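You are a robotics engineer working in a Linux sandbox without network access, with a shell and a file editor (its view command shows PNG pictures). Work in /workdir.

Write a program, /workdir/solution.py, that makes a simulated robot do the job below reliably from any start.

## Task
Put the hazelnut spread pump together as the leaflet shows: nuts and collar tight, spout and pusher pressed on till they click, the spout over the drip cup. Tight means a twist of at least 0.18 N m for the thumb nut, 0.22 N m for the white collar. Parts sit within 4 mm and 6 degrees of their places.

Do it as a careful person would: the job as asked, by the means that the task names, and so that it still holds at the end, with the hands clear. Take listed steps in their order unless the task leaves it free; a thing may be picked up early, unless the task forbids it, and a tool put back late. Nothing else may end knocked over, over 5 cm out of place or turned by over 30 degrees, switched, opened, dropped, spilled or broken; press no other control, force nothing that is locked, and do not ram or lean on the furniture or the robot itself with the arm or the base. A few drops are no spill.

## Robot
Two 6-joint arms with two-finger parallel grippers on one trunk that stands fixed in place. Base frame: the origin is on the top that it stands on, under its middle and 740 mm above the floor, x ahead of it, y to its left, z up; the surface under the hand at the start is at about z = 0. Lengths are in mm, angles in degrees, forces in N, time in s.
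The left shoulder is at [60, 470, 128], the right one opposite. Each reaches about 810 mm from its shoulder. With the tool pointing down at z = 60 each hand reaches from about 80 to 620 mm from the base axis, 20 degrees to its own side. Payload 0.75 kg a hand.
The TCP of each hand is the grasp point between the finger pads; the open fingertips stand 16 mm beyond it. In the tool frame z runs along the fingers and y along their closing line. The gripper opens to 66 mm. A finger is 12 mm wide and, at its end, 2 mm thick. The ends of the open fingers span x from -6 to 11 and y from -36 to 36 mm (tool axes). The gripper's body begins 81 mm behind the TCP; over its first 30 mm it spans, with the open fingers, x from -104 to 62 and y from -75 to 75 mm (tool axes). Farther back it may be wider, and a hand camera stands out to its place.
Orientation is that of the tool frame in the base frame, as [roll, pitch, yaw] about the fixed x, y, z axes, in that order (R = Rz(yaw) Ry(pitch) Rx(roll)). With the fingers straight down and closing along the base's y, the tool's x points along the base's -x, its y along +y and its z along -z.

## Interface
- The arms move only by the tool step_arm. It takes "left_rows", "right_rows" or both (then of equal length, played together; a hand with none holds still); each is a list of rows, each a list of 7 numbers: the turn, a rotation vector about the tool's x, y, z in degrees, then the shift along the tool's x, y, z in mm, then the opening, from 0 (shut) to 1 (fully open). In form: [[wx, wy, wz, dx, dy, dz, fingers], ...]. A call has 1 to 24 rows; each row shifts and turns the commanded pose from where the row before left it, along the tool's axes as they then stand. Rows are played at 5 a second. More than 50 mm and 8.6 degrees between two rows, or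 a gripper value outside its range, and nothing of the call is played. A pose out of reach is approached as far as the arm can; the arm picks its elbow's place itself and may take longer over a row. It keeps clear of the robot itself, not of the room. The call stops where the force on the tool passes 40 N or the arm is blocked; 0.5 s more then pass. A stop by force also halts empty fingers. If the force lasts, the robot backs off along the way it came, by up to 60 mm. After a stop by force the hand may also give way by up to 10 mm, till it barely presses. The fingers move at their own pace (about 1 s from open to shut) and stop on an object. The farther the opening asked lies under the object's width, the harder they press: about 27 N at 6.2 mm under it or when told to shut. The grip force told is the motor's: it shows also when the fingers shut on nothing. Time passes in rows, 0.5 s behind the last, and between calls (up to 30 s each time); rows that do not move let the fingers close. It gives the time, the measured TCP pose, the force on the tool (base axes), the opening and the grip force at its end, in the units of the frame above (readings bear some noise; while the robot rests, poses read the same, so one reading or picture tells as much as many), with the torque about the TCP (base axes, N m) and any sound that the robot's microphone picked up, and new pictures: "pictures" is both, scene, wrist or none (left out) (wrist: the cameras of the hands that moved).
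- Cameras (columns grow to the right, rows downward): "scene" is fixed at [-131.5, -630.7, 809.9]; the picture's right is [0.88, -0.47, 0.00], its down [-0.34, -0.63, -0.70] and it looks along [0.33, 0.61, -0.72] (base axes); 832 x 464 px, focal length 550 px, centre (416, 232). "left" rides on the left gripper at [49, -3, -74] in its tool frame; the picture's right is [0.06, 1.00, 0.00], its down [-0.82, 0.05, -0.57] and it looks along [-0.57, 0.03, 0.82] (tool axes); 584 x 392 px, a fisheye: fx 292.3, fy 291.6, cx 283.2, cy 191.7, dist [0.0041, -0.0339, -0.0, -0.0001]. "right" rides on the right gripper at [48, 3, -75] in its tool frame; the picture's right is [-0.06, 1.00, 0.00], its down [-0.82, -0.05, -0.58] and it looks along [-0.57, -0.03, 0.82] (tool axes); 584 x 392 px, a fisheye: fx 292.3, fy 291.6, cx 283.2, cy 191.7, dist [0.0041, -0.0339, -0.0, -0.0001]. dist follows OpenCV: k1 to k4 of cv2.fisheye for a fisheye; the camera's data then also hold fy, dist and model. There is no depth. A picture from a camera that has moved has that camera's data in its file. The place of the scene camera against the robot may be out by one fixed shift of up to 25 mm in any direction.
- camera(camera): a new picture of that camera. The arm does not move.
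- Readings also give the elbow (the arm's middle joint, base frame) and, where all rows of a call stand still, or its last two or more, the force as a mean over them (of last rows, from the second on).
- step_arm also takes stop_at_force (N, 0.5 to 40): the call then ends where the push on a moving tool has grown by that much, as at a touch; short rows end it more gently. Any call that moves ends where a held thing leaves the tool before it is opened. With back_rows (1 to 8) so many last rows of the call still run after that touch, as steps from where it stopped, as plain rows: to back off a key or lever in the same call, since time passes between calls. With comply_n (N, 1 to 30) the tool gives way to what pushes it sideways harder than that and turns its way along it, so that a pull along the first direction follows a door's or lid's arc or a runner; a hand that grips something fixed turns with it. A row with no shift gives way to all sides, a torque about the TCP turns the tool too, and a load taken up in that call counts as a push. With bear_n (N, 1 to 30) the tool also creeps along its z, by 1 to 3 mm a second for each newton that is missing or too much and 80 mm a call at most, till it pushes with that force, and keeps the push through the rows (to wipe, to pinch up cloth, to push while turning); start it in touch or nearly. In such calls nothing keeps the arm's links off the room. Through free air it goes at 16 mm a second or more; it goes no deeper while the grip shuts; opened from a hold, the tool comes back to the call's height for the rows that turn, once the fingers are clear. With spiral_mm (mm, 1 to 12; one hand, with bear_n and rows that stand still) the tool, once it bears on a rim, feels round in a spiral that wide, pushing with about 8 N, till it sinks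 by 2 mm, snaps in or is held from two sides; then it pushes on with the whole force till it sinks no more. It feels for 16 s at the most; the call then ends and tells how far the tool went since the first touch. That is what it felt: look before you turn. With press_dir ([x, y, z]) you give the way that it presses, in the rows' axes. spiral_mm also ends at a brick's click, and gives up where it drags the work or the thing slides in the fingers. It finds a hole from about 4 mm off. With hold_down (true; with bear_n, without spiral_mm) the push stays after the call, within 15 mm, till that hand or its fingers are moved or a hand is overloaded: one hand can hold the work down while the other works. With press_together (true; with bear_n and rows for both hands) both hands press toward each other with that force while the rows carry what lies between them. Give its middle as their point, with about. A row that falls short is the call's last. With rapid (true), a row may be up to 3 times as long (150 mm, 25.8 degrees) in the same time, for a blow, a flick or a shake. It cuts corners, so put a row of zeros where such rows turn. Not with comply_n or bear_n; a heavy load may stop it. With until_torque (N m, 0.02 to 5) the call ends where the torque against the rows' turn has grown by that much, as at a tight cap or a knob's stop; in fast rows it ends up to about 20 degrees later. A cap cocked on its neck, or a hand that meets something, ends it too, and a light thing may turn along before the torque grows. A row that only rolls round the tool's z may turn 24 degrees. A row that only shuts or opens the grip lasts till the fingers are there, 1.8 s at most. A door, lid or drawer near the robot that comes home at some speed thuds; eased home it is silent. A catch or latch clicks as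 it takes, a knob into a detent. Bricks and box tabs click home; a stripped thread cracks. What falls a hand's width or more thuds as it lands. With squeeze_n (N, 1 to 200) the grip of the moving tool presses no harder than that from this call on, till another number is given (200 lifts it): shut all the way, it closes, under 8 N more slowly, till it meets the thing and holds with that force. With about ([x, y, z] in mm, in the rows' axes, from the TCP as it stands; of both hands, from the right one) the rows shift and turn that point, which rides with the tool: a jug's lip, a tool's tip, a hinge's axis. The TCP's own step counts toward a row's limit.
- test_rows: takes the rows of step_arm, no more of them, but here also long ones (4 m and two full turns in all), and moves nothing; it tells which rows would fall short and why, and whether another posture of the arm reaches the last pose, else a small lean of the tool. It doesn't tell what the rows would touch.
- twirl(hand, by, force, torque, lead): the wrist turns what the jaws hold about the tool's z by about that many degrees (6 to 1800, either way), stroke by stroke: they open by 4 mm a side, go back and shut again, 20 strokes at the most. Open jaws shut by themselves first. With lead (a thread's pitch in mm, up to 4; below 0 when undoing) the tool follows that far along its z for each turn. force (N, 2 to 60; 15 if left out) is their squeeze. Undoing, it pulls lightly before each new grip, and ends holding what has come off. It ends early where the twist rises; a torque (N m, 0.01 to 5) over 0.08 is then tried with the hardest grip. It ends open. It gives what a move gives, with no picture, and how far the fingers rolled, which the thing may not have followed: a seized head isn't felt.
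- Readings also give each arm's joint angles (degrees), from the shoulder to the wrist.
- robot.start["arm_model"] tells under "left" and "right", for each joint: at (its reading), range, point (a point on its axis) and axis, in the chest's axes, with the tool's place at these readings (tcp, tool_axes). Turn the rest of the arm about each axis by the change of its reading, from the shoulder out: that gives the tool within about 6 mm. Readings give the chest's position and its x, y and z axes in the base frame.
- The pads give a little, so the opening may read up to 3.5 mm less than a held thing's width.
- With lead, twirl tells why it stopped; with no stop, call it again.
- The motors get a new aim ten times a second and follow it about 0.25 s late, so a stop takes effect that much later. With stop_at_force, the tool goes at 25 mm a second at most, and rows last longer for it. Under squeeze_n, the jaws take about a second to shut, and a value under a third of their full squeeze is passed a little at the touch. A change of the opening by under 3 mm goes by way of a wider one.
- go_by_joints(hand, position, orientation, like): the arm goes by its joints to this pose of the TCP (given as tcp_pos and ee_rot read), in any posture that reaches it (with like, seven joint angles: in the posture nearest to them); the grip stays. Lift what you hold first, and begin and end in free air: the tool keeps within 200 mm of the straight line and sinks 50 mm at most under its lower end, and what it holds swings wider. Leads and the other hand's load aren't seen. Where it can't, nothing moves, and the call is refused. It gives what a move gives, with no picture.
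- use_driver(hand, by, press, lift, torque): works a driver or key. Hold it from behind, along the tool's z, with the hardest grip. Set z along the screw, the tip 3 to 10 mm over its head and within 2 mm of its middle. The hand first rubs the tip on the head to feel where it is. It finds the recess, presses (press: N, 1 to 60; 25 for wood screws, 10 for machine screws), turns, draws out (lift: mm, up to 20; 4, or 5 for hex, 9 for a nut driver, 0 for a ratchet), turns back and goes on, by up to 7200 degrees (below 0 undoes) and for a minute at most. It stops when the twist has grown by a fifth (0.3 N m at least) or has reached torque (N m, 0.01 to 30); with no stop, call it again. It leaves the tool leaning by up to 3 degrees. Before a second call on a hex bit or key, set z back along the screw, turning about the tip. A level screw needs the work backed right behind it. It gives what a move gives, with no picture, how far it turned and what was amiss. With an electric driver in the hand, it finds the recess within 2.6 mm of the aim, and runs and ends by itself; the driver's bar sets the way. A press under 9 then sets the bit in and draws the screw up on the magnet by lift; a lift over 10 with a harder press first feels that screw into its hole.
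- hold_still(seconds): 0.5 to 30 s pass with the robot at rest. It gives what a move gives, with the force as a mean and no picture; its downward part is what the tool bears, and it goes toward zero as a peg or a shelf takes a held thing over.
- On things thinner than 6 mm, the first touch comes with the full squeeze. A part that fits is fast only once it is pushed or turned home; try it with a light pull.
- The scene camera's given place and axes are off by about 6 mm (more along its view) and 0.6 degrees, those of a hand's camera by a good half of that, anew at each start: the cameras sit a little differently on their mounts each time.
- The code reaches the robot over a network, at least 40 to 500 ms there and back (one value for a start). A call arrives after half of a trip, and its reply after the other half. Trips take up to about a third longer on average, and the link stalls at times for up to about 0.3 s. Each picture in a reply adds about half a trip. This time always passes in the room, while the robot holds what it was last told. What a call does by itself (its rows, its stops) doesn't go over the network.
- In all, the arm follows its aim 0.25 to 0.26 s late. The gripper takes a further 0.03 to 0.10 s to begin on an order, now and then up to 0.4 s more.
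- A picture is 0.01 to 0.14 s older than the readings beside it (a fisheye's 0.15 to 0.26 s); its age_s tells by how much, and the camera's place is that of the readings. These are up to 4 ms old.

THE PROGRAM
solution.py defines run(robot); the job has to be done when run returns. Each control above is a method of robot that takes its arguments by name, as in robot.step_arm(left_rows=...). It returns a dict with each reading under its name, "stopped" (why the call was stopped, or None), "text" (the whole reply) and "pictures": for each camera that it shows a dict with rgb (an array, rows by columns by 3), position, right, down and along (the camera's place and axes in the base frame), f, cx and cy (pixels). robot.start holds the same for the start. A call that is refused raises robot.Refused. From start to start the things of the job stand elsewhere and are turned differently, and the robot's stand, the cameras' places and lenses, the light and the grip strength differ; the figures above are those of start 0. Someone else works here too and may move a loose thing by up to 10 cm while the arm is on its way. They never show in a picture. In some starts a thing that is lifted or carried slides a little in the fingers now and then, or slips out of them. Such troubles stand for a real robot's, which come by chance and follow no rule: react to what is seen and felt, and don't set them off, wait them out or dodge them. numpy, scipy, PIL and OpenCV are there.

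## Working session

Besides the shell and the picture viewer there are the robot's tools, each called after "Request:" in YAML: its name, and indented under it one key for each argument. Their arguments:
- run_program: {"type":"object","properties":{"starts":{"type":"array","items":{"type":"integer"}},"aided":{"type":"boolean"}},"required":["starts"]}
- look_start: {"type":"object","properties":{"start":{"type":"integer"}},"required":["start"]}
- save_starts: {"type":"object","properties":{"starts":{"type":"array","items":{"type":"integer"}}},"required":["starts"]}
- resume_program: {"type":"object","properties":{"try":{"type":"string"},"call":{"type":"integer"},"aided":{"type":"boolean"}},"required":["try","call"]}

Start 0 reads:
time: 0.0
left_tcp_pos: [319.3, 154.2, 247.0]
left_ee_rot: [179.4, -0.4, 180.0]
left_ft_force: [-0.9, 0.6, -0.6]
left_ft_torque: [0.0, 0.02, 0.05]
left_finger_gap: 66.0
left_gripper_force: 0.0
left_joint angles: [50.6, 10.5, 0.0, 72.9, 0.0, 97.4, 50.5]
left_elbow: [129.5, 381.2, 411.3]
right_tcp_pos: [327.4, -136.1, 247.2]
right_ee_rot: [-179.5, -0.4, -179.9]
right_ft_force: [-0.1, 0.5, 0.2]
right_ft_torque: [-0.06, 0.01, 0.01]
right_finger_gap: 66.0
right_gripper_force: 0.1
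right_joint angles: [51.3, 14.6, 0.0, 67.1, 0.0, 99.0, 51.2]
right_elbow: [143.2, -365.8, 401.4]
chest position: [-0.1, 0.1, 128.1]
chest axes: [[1.0, 0.0004, 0.0], [-0.0004, 1.0, 0.0], [0.0, 0.0, 1.0]]
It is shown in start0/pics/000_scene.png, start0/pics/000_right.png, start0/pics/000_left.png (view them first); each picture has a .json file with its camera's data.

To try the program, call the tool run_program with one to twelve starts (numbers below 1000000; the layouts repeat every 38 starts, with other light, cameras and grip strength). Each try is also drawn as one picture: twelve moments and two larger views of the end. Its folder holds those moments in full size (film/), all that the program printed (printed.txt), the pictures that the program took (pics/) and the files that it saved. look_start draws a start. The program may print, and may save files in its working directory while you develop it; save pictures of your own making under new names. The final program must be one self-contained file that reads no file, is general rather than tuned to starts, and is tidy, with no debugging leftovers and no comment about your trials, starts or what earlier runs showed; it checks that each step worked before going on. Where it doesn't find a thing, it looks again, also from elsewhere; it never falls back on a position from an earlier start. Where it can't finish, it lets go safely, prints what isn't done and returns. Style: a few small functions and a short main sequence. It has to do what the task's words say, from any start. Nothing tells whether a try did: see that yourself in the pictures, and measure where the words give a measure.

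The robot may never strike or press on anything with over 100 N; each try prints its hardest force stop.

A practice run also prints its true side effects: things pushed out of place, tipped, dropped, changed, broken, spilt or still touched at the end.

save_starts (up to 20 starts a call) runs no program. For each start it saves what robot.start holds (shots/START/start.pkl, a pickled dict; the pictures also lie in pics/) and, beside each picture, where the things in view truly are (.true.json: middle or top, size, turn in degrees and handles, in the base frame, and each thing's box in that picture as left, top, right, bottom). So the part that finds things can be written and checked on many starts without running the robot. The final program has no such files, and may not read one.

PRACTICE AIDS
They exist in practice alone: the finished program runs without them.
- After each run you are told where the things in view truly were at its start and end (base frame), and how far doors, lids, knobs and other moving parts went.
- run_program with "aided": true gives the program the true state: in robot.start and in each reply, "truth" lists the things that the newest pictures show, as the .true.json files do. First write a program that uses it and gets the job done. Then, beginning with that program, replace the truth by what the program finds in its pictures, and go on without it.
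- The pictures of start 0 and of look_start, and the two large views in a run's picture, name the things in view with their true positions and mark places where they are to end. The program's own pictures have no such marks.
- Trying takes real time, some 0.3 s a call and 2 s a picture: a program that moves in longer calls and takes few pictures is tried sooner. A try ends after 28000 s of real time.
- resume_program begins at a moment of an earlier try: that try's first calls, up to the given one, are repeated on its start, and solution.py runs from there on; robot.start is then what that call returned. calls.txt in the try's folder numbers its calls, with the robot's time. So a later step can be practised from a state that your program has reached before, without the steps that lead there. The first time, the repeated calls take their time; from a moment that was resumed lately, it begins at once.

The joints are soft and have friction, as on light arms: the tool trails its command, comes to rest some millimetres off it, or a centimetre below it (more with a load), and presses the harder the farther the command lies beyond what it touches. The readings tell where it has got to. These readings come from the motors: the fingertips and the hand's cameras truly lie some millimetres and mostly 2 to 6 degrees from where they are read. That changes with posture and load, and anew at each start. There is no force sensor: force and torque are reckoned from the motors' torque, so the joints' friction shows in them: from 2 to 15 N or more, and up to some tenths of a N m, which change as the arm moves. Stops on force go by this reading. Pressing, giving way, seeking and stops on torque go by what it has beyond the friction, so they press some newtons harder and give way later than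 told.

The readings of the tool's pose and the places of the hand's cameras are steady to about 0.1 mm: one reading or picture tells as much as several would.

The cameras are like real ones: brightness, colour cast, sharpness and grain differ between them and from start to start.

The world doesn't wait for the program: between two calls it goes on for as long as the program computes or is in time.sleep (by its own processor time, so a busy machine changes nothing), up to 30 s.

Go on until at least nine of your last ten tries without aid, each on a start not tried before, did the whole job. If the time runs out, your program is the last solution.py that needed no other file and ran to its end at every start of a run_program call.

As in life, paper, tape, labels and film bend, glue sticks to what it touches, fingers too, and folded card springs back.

```bash
cd /workdir; ls -laR . | head -50; cat start0/pics/*.json; nproc; python3 -c "import cv2, scipy, numpy; print(cv2.__version__, scipy.__version__, numpy.__version__)"
```

```text
.:
total 16
drwxr-xr-x  4 agent agent 4096 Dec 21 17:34 .
drwxr-xr-x 22 root  root  4096 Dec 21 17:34 ..
drwxr-xr-x  2 agent agent 4096 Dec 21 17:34 pics
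drwxr-xr-x  3 agent agent 4096 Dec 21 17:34 start0

./pics:
total 8
drwxr-xr-x 2 agent agent 4096 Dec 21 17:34 .
drwxr-xr-x 4 agent agent 4096 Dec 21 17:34 ..

./start0:
total 12
drwxr-xr-x 3 agent agent 4096 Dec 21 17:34 .
drwxr-xr-x 4 agent agent 4096 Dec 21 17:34 ..
drwxr-xr-x 2 agent agent 4096 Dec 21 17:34 pics

./start0/pics:
total 1108
drwxr-xr-x 2 agent agent   4096 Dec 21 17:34 .
drwxr-xr-x 3 agent agent   4096 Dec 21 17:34 ..
-rw-r--r-- 1 agent agent    270 Jan  1  1970 000_left.json
-rw-r--r-- 1 agent agent 305698 Jan  1  1970 000_left.png
-rw-r--r-- 1 agent agent    271 Jan  1  1970 000_right.json
-rw-r--r-- 1 agent agent 279068 Jan  1  1970 000_right.png
-rw-r--r-- 1 agent agent    197 Jan  1  1970 000_scene.json
-rw-r--r-- 1 agent agent 522832 Jan  1  1970 000_scene.png
{"position": [270.6, 151.0, 320.3], "right": [-0.0598, 0.9982, 0.0101], "down": [0.8216, 0.0434, 0.5684], "along": [0.5669, 0.0424, -0.8227], "f": 292.3, "cx": 283.2, "cy": 191.7, "fy": 291.6, "dist": [0.0041, -0.0339, -0.0, -0.0001], "model": "fisheye", "age_s": 0.221}{"position": [280.0, -132.5, 322.8], "right": [0.0573, 0.9983, -0.01], "down": [0.8212, -0.0414, 0.5692], "along": [0.5678, -0.0408, -0.8222], "f": 292.3, "cx": 283.2, "cy": 191.7, "fy": 291.6, "dist": [0.0041, -0.0339, -0.0, -0.0001], "model": "fisheye", "age_s": 0.204}{"position": [-131.5, -630.7, 809.9], "right": [0.8818, -0.4716, 0.0], "down": [-0.3382, -0.6324, -0.6969], "along": [0.3286, 0.6145, -0.7172], "f": 549.9, "cx": 416.0, "cy": 232.0, "age_s": 0.062}2
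4.12.0 1.16.1 2.3.5
```

View /workdir/start0/pics/000_scene.png

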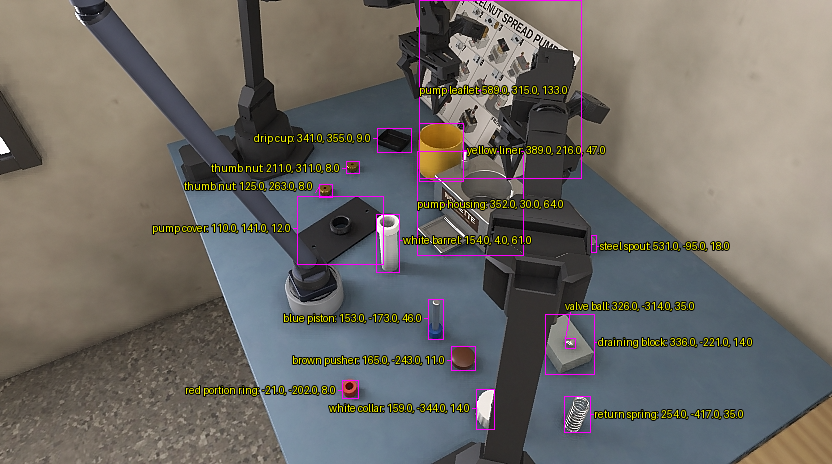

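View /workdir/start0/pics/000_right.png

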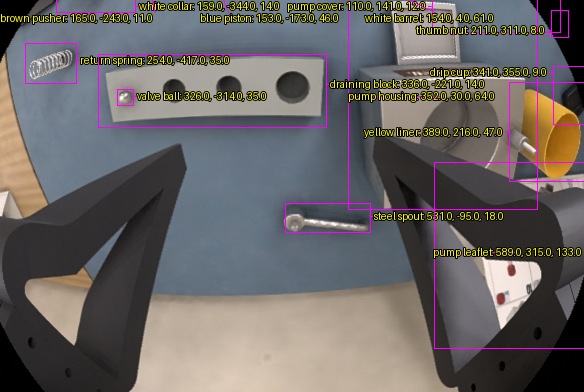

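View /workdir/start0/pics/000_left.png

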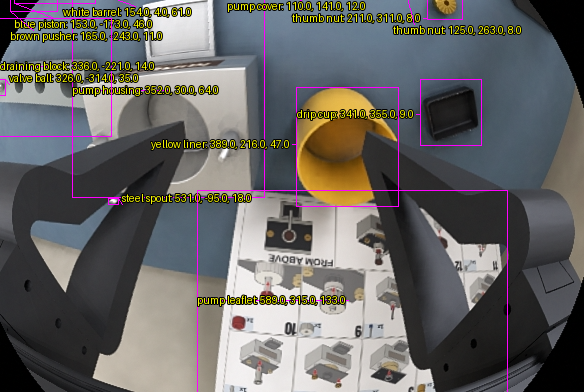

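Request:
save_starts:
  starts: [0,1,2,3,4,5,6,7,8,9,10,11,12,13,14,15,16,17,18,19]

```text
shots/0: start.pkl, pics/000_scene.true.json, pics/000_right.true.json, pics/000_left.true.json
shots/1: start.pkl, pics/000_scene.true.json, pics/000_right.true.json, pics/000_left.true.json
shots/2: start.pkl, pics/000_scene.true.json, pics/000_right.true.json, pics/000_left.true.json
shots/3: start.pkl, pics/000_scene.true.json, pics/000_right.true.json, pics/000_left.true.json
shots/4: start.pkl, pics/000_scene.true.json, pics/000_right.true.json, pics/000_left.true.json
shots/5: start.pkl, pics/000_scene.true.json, pics/000_right.true.json, pics/000_left.true.json
shots/6: start.pkl, pics/000_scene.true.json, pics/000_right.true.json, pics/000_left.true.json
shots/7: start.pkl, pics/000_scene.true.json, pics/000_right.true.json, pics/000_left.true.json
shots/8: start.pkl, pics/000_scene.true.json, pics/000_right.true.json, pics/000_left.true.json
shots/9: start.pkl, pics/000_scene.true.json, pics/000_right.true.json, pics/000_left.true.json
shots/10: start.pkl, pics/000_scene.true.json, pics/000_right.true.json, pics/000_left.true.json
shots/11: start.pkl, pics/000_scene.true.json, pics/000_right.true.json, pics/000_left.true.json
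shots/12: start.pkl, pics/000_scene.true.json, pics/000_right.true.json, pics/000_left.true.json
shots/13: start.pkl, pics/000_scene.true.json, pics/000_right.true.json, pics/000_left.true.json
shots/14: start.pkl, pics/000_scene.true.json, pics/000_right.true.json, pics/000_left.true.json
shots/15: start.pkl, pics/000_scene.true.json, pics/000_right.true.json, pics/000_left.true.json
shots/16: start.pkl, pics/000_scene.true.json, pics/000_right.true.json, pics/000_left.true.json
shots/17: start.pkl, pics/000_scene.true.json, pics/000_right.true.json, pics/000_left.true.json
shots/18: start.pkl, pics/000_scene.true.json, pics/000_right.true.json, pics/000_left.true.json
shots/19: start.pkl, pics/000_scene.true.json, pics/000_right.true.json, pics/000_left.true.json
```

Request:
look_start:
  start: 1

```text
time: 0.0
left_tcp_pos: [318.9, 154.8, 247.2]
left_ee_rot: [179.5, -0.3, -179.9]
left_ft_force: [0.7, -0.2, 0.2]
left_ft_torque: [-0.02, 0.02, -0.02]
left_finger_gap: 65.9
left_gripper_force: 0.0
left_joint angles: [50.6, 10.2, 0.0, 73.2, 0.0, 97.2, 50.7]
left_elbow: [130.1, 382.6, 411.8]
right_tcp_pos: [323.9, -143.1, 246.0]
right_ee_rot: [-179.4, -0.5, -179.9]
right_ft_force: [-0.6, -0.2, 0.0]
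right_ft_torque: [0.03, -0.03, 0.0]
right_finger_gap: 66.1
right_gripper_force: 0.0
right_joint angles: [51.1, 13.0, 0.0, 69.6, 0.0, 98.3, 50.9]
right_elbow: [139.8, -372.2, 405.8]
chest position: [-0.1, -0.0, 128.0]
chest axes: [[1.0, 0.0, 0.0], [0.0, 1.0, 0.0], [0.0, 0.0, 1.0]]
pictures: runs/002_start1/pics/000_scene.png, runs/002_start1/pics/000_right.png, runs/002_start1/pics/000_left.png
```

```bash
cd /workdir; ls shots/0 shots/0/pics; python3 -c "
import json
for c in ['scene','left','right']:
    d=json.load(open(f'shots/0/pics/000_{c}.true.json'))
    print(c)
    for t in (d if isinstance(d,list) else d.items()): print(t)
"
python3 -c "
import pickle
d=pickle.load(open('shots/0/start.pkl','rb'))
for k,v in d.items():
    if k=='pictures':
        for c,p in v.items(): print(c,{a:(b if a!='rgb' else b.shape) for a,b in p.items()})
    else: print(k,repr(v))
"
```

```text
shots/0:
pics
start.pkl

shots/0/pics:
000_left.json
000_left.png
000_left.true.json
000_right.json
000_right.png
000_right.true.json
000_scene.json
000_scene.png
000_scene.true.json
scene
('time_s', 0.0)
('things', [{'name': 'pump housing', 'centre': [352.0, 30.0, 64.0], 'size': [176.0, 206.0, 127.0], 'yaw': -84.0, 'tilt': 0, 'foot_top_z': [0.0, 127.0], 'box': [417, 151, 523, 255]}, {'name': 'yellow liner', 'centre': [389.0, 216.0, 47.0], 'size': [98.0, 96.0, 93.0], 'yaw': 101.0, 'tilt': 0, 'foot_top_z': [0.0, 93.0], 'box': [419, 123, 463, 181]}, {'name': 'pump cover', 'centre': [110.0, 141.0, 12.0], 'size': [176.0, 104.0, 24.0], 'yaw': 17.0, 'tilt': 0, 'foot_top_z': [0.0, 24.0], 'box': [297, 196, 383, 264]}, {'name': 'white barrel', 'centre': [154.0, 4.0, 61.0], 'size': [42.0, 42.0, 122.0], 'yaw': -124.0, 'tilt': 0, 'foot_top_z': [0.0, 122.0], 'box': [376, 214, 399, 272]}, {'name': 'valve ball',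 'centre': [326.0, -314.0, 35.0], 'size': [16.0, 16.0, 16.0], 'yaw': -96.0, 'tilt': 0, 'foot_top_z': [27.0, 43.0], 'box': [565, 338, 575, 348]}, {'name': 'return spring', 'centre': [254.0, -417.0, 35.0], 'size': [24.0, 23.0, 70.0], 'yaw': 163.0, 'tilt': 0, 'foot_top_z': [0.0, 70.0], 'box': [564, 396, 590, 432]}, {'name': 'blue piston', 'centre': [153.0, -173.0, 46.0], 'size': [25.0, 25.0, 92.0], 'yaw': 83.0, 'tilt': 0, 'foot_top_z': [0.0, 92.0], 'box': [428, 299, 443, 339]}, {'name': 'red portion ring', 'centre': [-21.0, -202.0, 8.0], 'size': [24.0, 23.0, 16.0], 'yaw': -115.0, 'tilt': 0, 'foot_top_z': [0.0, 16.0], 'box': [342, 380, 358, 398]}, {'name': 'drip cup', 'centre': [341.0, 355.0, 9.0], 'size': [70.0, 55.0, 18.0], 'yaw': 121.0, 'tilt': 0, 'foot_top_z': [0.0, 18.0], 'box': [377, 128, 411, 152]}, {'name': 'thumb nut', 'centre': [211.0, 311.0, 8.0], 'size': [28.0, 27.0, 16.0], 'yaw': -92.0, 'tilt': 0, 'foot_top_z': [0.0, 16.0], 'box': [346, 161, 359, 173]}, {'name': 'thumb nut', 'centre': [125.0, 263.0, 8.0], 'size': [28.0, 27.0, 16.0], 'yaw': -43.0, 'tilt': 0, 'foot_top_z': [0.0, 16.0], 'box': [319, 184, 332, 197]}, {'name': 'white collar', 'centre': [159.0, -344.0, 14.0], 'size': [56.0, 56.0, 28.0], 'yaw': 118.0, 'tilt': 0, 'foot_top_z': [0.0, 28.0], 'box': [476, 389, 494, 429]}, {'name': 'steel spout', 'centre': [531.0, -95.0, 18.0], 'size': [27.0, 123.0, 37.0], 'yaw': 166.0, 'tilt': 0, 'foot_top_z': [0.0, 37.0], 'box': [591, 235, 596, 252]}, {'name': 'brown pusher', 'centre': [165.0, -243.0, 11.0], 'size': [40.0, 40.0, 21.0], 'yaw': -156.0, 'tilt': 0, 'foot_top_z': [0.0, 21.0], 'box': [451, 346, 475, 370]}, {'name': 'draining block', 'centre': [336.0, -221.0, 14.0], 'size': [240.0, 60.0, 28.0], 'yaw': -96.0, 'tilt': 0, 'foot_top_z': [0.0, 28.0], 'box': [545, 314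, 594, 374]}, {'name': 'pump leaflet', 'centre': [589.0, 315.0, 133.0], 'size': [420.0, 193.0, 265.0], 'yaw': -90.0, 'tilt': 0, 'foot_top_z': [0.0, 265.0], 'box': [419, 0, 581, 178]}])
left
('time_s', 0.0)
('things', [{'name': 'pump housing', 'centre': [352.0, 30.0, 64.0], 'size': [176.0, 206.0, 127.0], 'yaw': -84.0, 'tilt': 0, 'foot_top_z': [0.0, 127.0], 'box': [72, -11, 264, 197]}, {'name': 'yellow liner', 'centre': [389.0, 216.0, 47.0], 'size': [98.0, 96.0, 93.0], 'yaw': 101.0, 'tilt': 0, 'foot_top_z': [0.0, 93.0], 'box': [296, 87, 398, 206]}, {'name': 'pump cover', 'centre': [110.0, 141.0, 12.0], 'size': [176.0, 104.0, 24.0], 'yaw': 17.0, 'tilt': 0, 'foot_top_z': [0.0, 24.0], 'box': [227, -121, 376, -28]}, {'name': 'white barrel', 'centre': [154.0, 4.0, 61.0], 'size': [42.0, 42.0, 122.0], 'yaw': -124.0, 'tilt': 0, 'foot_top_z': [0.0, 122.0], 'box': [63, -115, 208, -20]}, {'name': 'valve ball', 'centre': [326.0, -314.0, 35.0], 'size': [16.0, 16.0, 16.0], 'yaw': -96.0, 'tilt': 0, 'foot_top_z': [27.0, 43.0], 'box': [-5, 79, 5, 95]}, {'name': 'return spring', 'centre': [254.0, -417.0, 35.0], 'size': [24.0, 23.0, 70.0], 'yaw': 163.0, 'tilt': 0, 'foot_top_z': [0.0, 70.0]}, {'name': 'blue piston', 'centre': [153.0, -173.0, 46.0], 'size': [25.0, 25.0, 92.0], 'yaw': 83.0, 'tilt': 0, 'foot_top_z': [0.0, 92.0], 'box': [14, -74, 95, 3]}, {'name': 'red portion ring', 'centre': [-21.0, -202.0, 8.0], 'size': [24.0, 23.0, 16.0], 'yaw': -115.0, 'tilt': 0, 'foot_top_z': [0.0, 16.0]}, {'name': 'drip cup', 'centre': [341.0, 355.0, 9.0], 'size': [70.0, 55.0, 18.0], 'yaw': 121.0, 'tilt': 0, 'foot_top_z': [0.0, 18.0], 'box': [420, 79, 481, 145]}, {'name': 'thumb nut', 'centre': [211.0, 311.0, 8.0], 'size': [28.0, 27.0, 16.0], 'yaw': -92.0, 'tilt': 0, 'foot_top_z': [0.0, 16.0], 'box': [427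, -14, 462, 19]}, {'name': 'thumb nut', 'centre': [125.0, 263.0, 8.0], 'size': [28.0, 27.0, 16.0], 'yaw': -43.0, 'tilt': 0, 'foot_top_z': [0.0, 16.0], 'box': [393, -87, 435, -55]}, {'name': 'white collar', 'centre': [159.0, -344.0, 14.0], 'size': [56.0, 56.0, 28.0], 'yaw': 118.0, 'tilt': 0, 'foot_top_z': [0.0, 28.0]}, {'name': 'steel spout', 'centre': [531.0, -95.0, 18.0], 'size': [27.0, 123.0, 37.0], 'yaw': 166.0, 'tilt': 0, 'foot_top_z': [0.0, 37.0], 'box': [108, 198, 118, 204]}, {'name': 'brown pusher', 'centre': [165.0, -243.0, 11.0], 'size': [40.0, 40.0, 21.0], 'yaw': -156.0, 'tilt': 0, 'foot_top_z': [0.0, 21.0], 'box': [10, -44, 57, 11]}, {'name': 'draining block', 'centre': [336.0, -221.0, 14.0], 'size': [240.0, 60.0, 28.0], 'yaw': -96.0, 'tilt': 0, 'foot_top_z': [0.0, 28.0], 'box': [-18, 18, 111, 136]}, {'name': 'pump leaflet', 'centre': [589.0, 315.0, 133.0], 'size': [420.0, 193.0, 265.0], 'yaw': -90.0, 'tilt': 0, 'foot_top_z': [0.0, 265.0], 'box': [197, 190, 507, 410]}])
right
('time_s', 0.0)
('things', [{'name': 'pump housing', 'centre': [352.0, 30.0, 64.0], 'size': [176.0, 206.0, 127.0], 'yaw': -84.0, 'tilt': 0, 'foot_top_z': [0.0, 127.0], 'box': [348, -18, 537, 209]}, {'name': 'yellow liner', 'centre': [389.0, 216.0, 47.0], 'size': [98.0, 96.0, 93.0], 'yaw': 101.0, 'tilt': 0, 'foot_top_z': [0.0, 93.0], 'box': [509, 82, 584, 181]}, {'name': 'pump cover', 'centre': [110.0, 141.0, 12.0], 'size': [176.0, 104.0, 24.0], 'yaw': 17.0, 'tilt': 0, 'foot_top_z': [0.0, 24.0], 'box': [432, -95, 560, 32]}, {'name': 'white barrel', 'centre': [154.0, 4.0, 61.0], 'size': [42.0, 42.0, 122.0], 'yaw': -124.0, 'tilt': 0, 'foot_top_z': [0.0, 122.0], 'box': [365, -114, 506, -20]}, {'name': 'valve ball', 'centre': [326.0, -314.0, 35.0], 'size': [16.0, 16.0, 16.0], 'yaw': -96.0, 'tilt':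 0, 'foot_top_z': [27.0, 43.0], 'box': [117, 89, 133, 105]}, {'name': 'return spring', 'centre': [254.0, -417.0, 35.0], 'size': [24.0, 23.0, 70.0], 'yaw': 163.0, 'tilt': 0, 'foot_top_z': [0.0, 70.0], 'box': [25, 43, 76, 83]}, {'name': 'blue piston', 'centre': [153.0, -173.0, 46.0], 'size': [25.0, 25.0, 92.0], 'yaw': 83.0, 'tilt': 0, 'foot_top_z': [0.0, 92.0], 'box': [200, -110, 256, -60]}, {'name': 'red portion ring', 'centre': [-21.0, -202.0, 8.0], 'size': [24.0, 23.0, 16.0], 'yaw': -115.0, 'tilt': 0, 'foot_top_z': [0.0, 16.0]}, {'name': 'drip cup', 'centre': [341.0, 355.0, 9.0], 'size': [70.0, 55.0, 18.0], 'yaw': 121.0, 'tilt': 0, 'foot_top_z': [0.0, 18.0], 'box': [553, 66, 590, 124]}, {'name': 'thumb nut', 'centre': [211.0, 311.0, 8.0], 'size': [28.0, 27.0, 16.0], 'yaw': -92.0, 'tilt': 0, 'foot_top_z': [0.0, 16.0], 'box': [551, 10, 568, 37]}, {'name': 'thumb nut', 'centre': [125.0, 263.0, 8.0], 'size': [28.0, 27.0, 16.0], 'yaw': -43.0, 'tilt': 0, 'foot_top_z': [0.0, 16.0]}, {'name': 'white collar', 'centre': [159.0, -344.0, 14.0], 'size': [56.0, 56.0, 28.0], 'yaw': 118.0, 'tilt': 0, 'foot_top_z': [0.0, 28.0], 'box': [56, -63, 135, 12]}, {'name': 'steel spout', 'centre': [531.0, -95.0, 18.0], 'size': [27.0, 123.0, 37.0], 'yaw': 166.0, 'tilt': 0, 'foot_top_z': [0.0, 37.0], 'box': [285, 203, 370, 232]}, {'name': 'brown pusher', 'centre': [165.0, -243.0, 11.0], 'size': [40.0, 40.0, 21.0], 'yaw': -156.0, 'tilt': 0, 'foot_top_z': [0.0, 21.0], 'box': [144, -73, 197, -30]}, {'name': 'draining block', 'centre': [336.0, -221.0, 14.0], 'size': [240.0, 60.0, 28.0], 'yaw': -96.0, 'tilt': 0, 'foot_top_z': [0.0, 28.0], 'box': [98, 54, 326, 127]}, {'name': 'pump leaflet', 'centre': [589.0, 315.0, 133.0], 'size': [420.0, 193.0, 265.0], 'yaw': -90.0, 'tilt': 0, 'foot_top_z': [0.0, 265.0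], 'box': [434, 162, 597, 348]}])
stopped None
text 'time: 0.0\nleft_tcp_pos: [319.3, 154.2, 247.0]\nleft_ee_rot: [179.4, -0.4, 180.0]\nleft_ft_force: [-0.9, 0.6, -0.6]\nleft_ft_torque: [0.0, 0.02, 0.05]\nleft_finger_gap: 66.0\nleft_gripper_force: 0.0\nleft_joint angles: [50.6, 10.5, 0.0, 72.9, 0.0, 97.4, 50.5]\nleft_elbow: [129.5, 381.2, 411.3]\nright_tcp_pos: [327.4, -136.1, 247.2]\nright_ee_rot: [-179.5, -0.4, -179.9]\nright_ft_force: [-0.1, 0.5, 0.2]\nright_ft_torque: [-0.06, 0.01, 0.01]\nright_finger_gap: 66.0\nright_gripper_force: 0.1\nright_joint angles: [51.3, 14.6, 0.0, 67.1, 0.0, 99.0, 51.2]\nright_elbow: [143.2, -365.8, 401.4]\nchest position: [-0.1, 0.1, 128.1]\nchest axes: [[1.0, 0.0004, 0.0], [-0.0004, 1.0, 0.0], [0.0, 0.0, 1.0]]'
time 0.0
left_tcp_pos [319.3, 154.2, 247.0]
left_ee_rot [179.4, -0.4, 180.0]
left_ft_force [-0.9, 0.6, -0.6]
left_ft_torque [0.0, 0.02, 0.05]
left_finger_gap 66.0
left_gripper_force 0.0
left_joint angles [50.6, 10.5, 0.0, 72.9, 0.0, 97.4, 50.5]
left_elbow [129.5, 381.2, 411.3]
right_tcp_pos [327.4, -136.1, 247.2]
right_ee_rot [-179.5, -0.4, -179.9]
right_ft_force [-0.1, 0.5, 0.2]
right_ft_torque [-0.06, 0.01, 0.01]
right_finger_gap 66.0
right_gripper_force 0.1
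right_joint angles [51.3, 14.6, 0.0, 67.1, 0.0, 99.0, 51.2]
right_elbow [143.2, -365.8, 401.4]
chest position [-0.1, 0.1, 128.1]
chest axes [[1.0, 0.0004, 0.0], [-0.0004, 1.0, 0.0], [0.0, 0.0, 1.0]]
scene {'position': array([-131.5, -630.7,  809.9]), 'right': array([ 0.8818, -0.4716,  0.    ]), 'down': array([-0.3382, -0.6324, -0.6969]), 'along': array([ 0.3286,  0.6145, -0.7172]), 'f': 549.9, 'cx': 416.0, 'cy': 232.0, 'age_s': 0.062, 'rgb': (464, 832, 3)}
right {'position': array([ 280. , -132.5,  322.8]), 'right': array([ 0.0573,  0.9983, -0.01  ]), 'down': array([ 0.8212, -0.0414,  0.5692]), 'along': array([ 0.5678, -0.0408, -0.8222]), 'f': 292.3, 'cx': 283.2, 'cy': 191.7, 'fy': 291.6, 'dist': array([ 0.0041, -0.0339, -0.    , -0.0001]), 'model': 'fisheye', 'age_s': 0.204, 'rgb': (392, 584, 3)}
left {'position': array([270.6, 151. , 320.3]), 'right': array([-0.0598,  0.9982,  0.0101]), 'down': array([0.8216, 0.0434, 0.5684]), 'along': array([ 0.5669,  0.0424, -0.8227]), 'f': 292.3, 'cx': 283.2, 'cy': 191.7, 'fy': 291.6, 'dist': array([ 0.0041, -0.0339, -0.    , -0.0001]), 'model': 'fisheye', 'age_s': 0.221, 'rgb': (392, 584, 3)}
arm_model {'left': {'at': [50.63, 10.54, 0.0, 72.85, -0.02, 97.41, 50.52], 'range': [[-175.0, 175.0], [-104.0, 70.0], [0.0, 0.0], [2.0, 178.0], [-175.0, 175.0], [-105.0, 126.0], [-175.0, 175.0]], 'point': [[60.0, 470.0, -48.0], [60.0, 470.0, 0.0], [60.0, 470.0, 0.0], [131.9, 382.3, 284.1], [258.0, 228.7, 307.1], [321.0, 152.0, 318.6], [320.1, 153.1, 213.9]], 'axis': [[0.0, 0.0, -1.0], [0.773, 0.6344, 0.0], [0.0, 0.0, 0.0], [0.773, 0.6344, 0.0], [-0.6302, 0.7679, -0.1151], [0.773, 0.6344, 0.0004], [0.0086, -0.011, 0.9999]], 'slides': [False, False, False, False, False, False, False], 'tcp': [319.4, 154.2, 118.9], 'tool_axes': [[-1.0, 0.0011, 0.0078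], [0.0012, 0.9999, 0.011], [-0.0078, 0.011, -0.9999]]}, 'right': {'at': [51.3, 14.55, 0.0, 67.11, 0.03, 99.0, 51.19], 'range': [[-175.0, 175.0], [-104.0, 70.0], [0.0, 0.0], [2.0, 178.0], [-175.0, 175.0], [-105.0, 126.0], [-175.0, 175.0]], 'point': [[60.0, -470.0, -48.0], [60.0, -470.0, 0.0], [60.0, -470.0, 0.0], [143.2, -366.2, 275.4], [266.9, -211.8, 304.5], [328.8, -134.5, 319.0], [328.0, -135.4, 214.2]], 'axis': [[0.0, 0.0, 1.0], [-0.7804, 0.6253, 0.0], [0.0, 0.0, 0.0], [-0.7804, 0.6253, 0.0], [0.6187, 0.7722, 0.145], [-0.7805, 0.6252, 0.0004], [-0.0075, -0.0087, -0.9999]], 'slides': [False, False, False, False, False, False, False], 'tcp': [327.3, -136.3, 119.2], 'tool_axes': [[-1.0, -0.0012, 0.0067], [-0.0013, 1.0, -0.0087], [-0.0067, -0.0087, -0.9999]]}}
```

View /workdir/runs/002_start1/pics/000_scene.png

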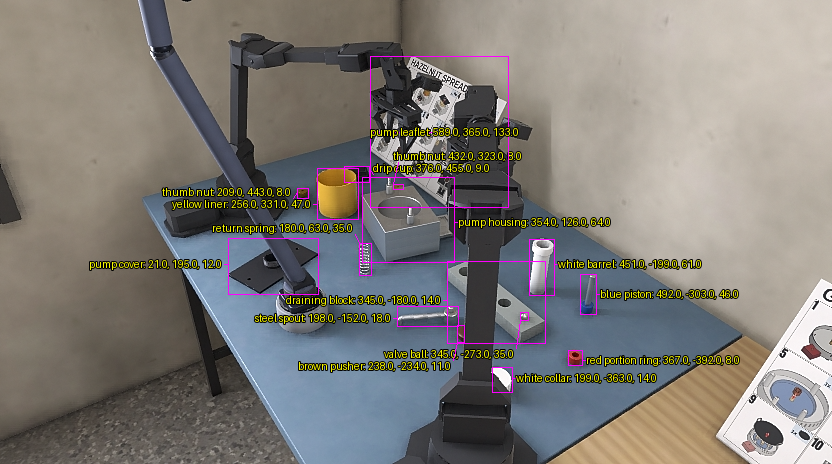

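Request:
save_starts:
  starts: [20,21,22,23,24,25,26,27,28,29,30,31,32,33,34,35,36,37,38,39]

```text
shots/20: start.pkl, pics/000_scene.true.json, pics/000_right.true.json, pics/000_left.true.json
shots/21: start.pkl, pics/000_scene.true.json, pics/000_right.true.json, pics/000_left.true.json
shots/22: start.pkl, pics/000_scene.true.json, pics/000_right.true.json, pics/000_left.true.json
shots/23: start.pkl, pics/000_scene.true.json, pics/000_right.true.json, pics/000_left.true.json
shots/24: start.pkl, pics/000_scene.true.json, pics/000_right.true.json, pics/000_left.true.json
shots/25: start.pkl, pics/000_scene.true.json, pics/000_right.true.json, pics/000_left.true.json
shots/26: start.pkl, pics/000_scene.true.json, pics/000_right.true.json, pics/000_left.true.json
shots/27: start.pkl, pics/000_scene.true.json, pics/000_right.true.json, pics/000_left.true.json
shots/28: start.pkl, pics/000_scene.true.json, pics/000_right.true.json, pics/000_left.true.json
shots/29: start.pkl, pics/000_scene.true.json, pics/000_right.true.json, pics/000_left.true.json
shots/30: start.pkl, pics/000_scene.true.json, pics/000_right.true.json, pics/000_left.true.json
shots/31: start.pkl, pics/000_scene.true.json, pics/000_right.true.json, pics/000_left.true.json
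shots/32: start.pkl, pics/000_scene.true.json, pics/000_right.true.json, pics/000_left.true.json
shots/33: start.pkl, pics/000_scene.true.json, pics/000_right.true.json, pics/000_left.true.json
shots/34: start.pkl, pics/000_scene.true.json, pics/000_right.true.json, pics/000_left.true.json
shots/35: start.pkl, pics/000_scene.true.json, pics/000_right.true.json, pics/000_left.true.json
shots/36: start.pkl, pics/000_scene.true.json, pics/000_right.true.json, pics/000_left.true.json
shots/37: start.pkl, pics/000_scene.true.json, pics/000_right.true.json, pics/000_left.true.json
shots/38: start.pkl, pics/000_scene.true.json, pics/000_right.true.json, pics/000_left.true.json
shots/39: start.pkl, pics/000_scene.true.json, pics/000_right.true.json, pics/000_left.true.json
```

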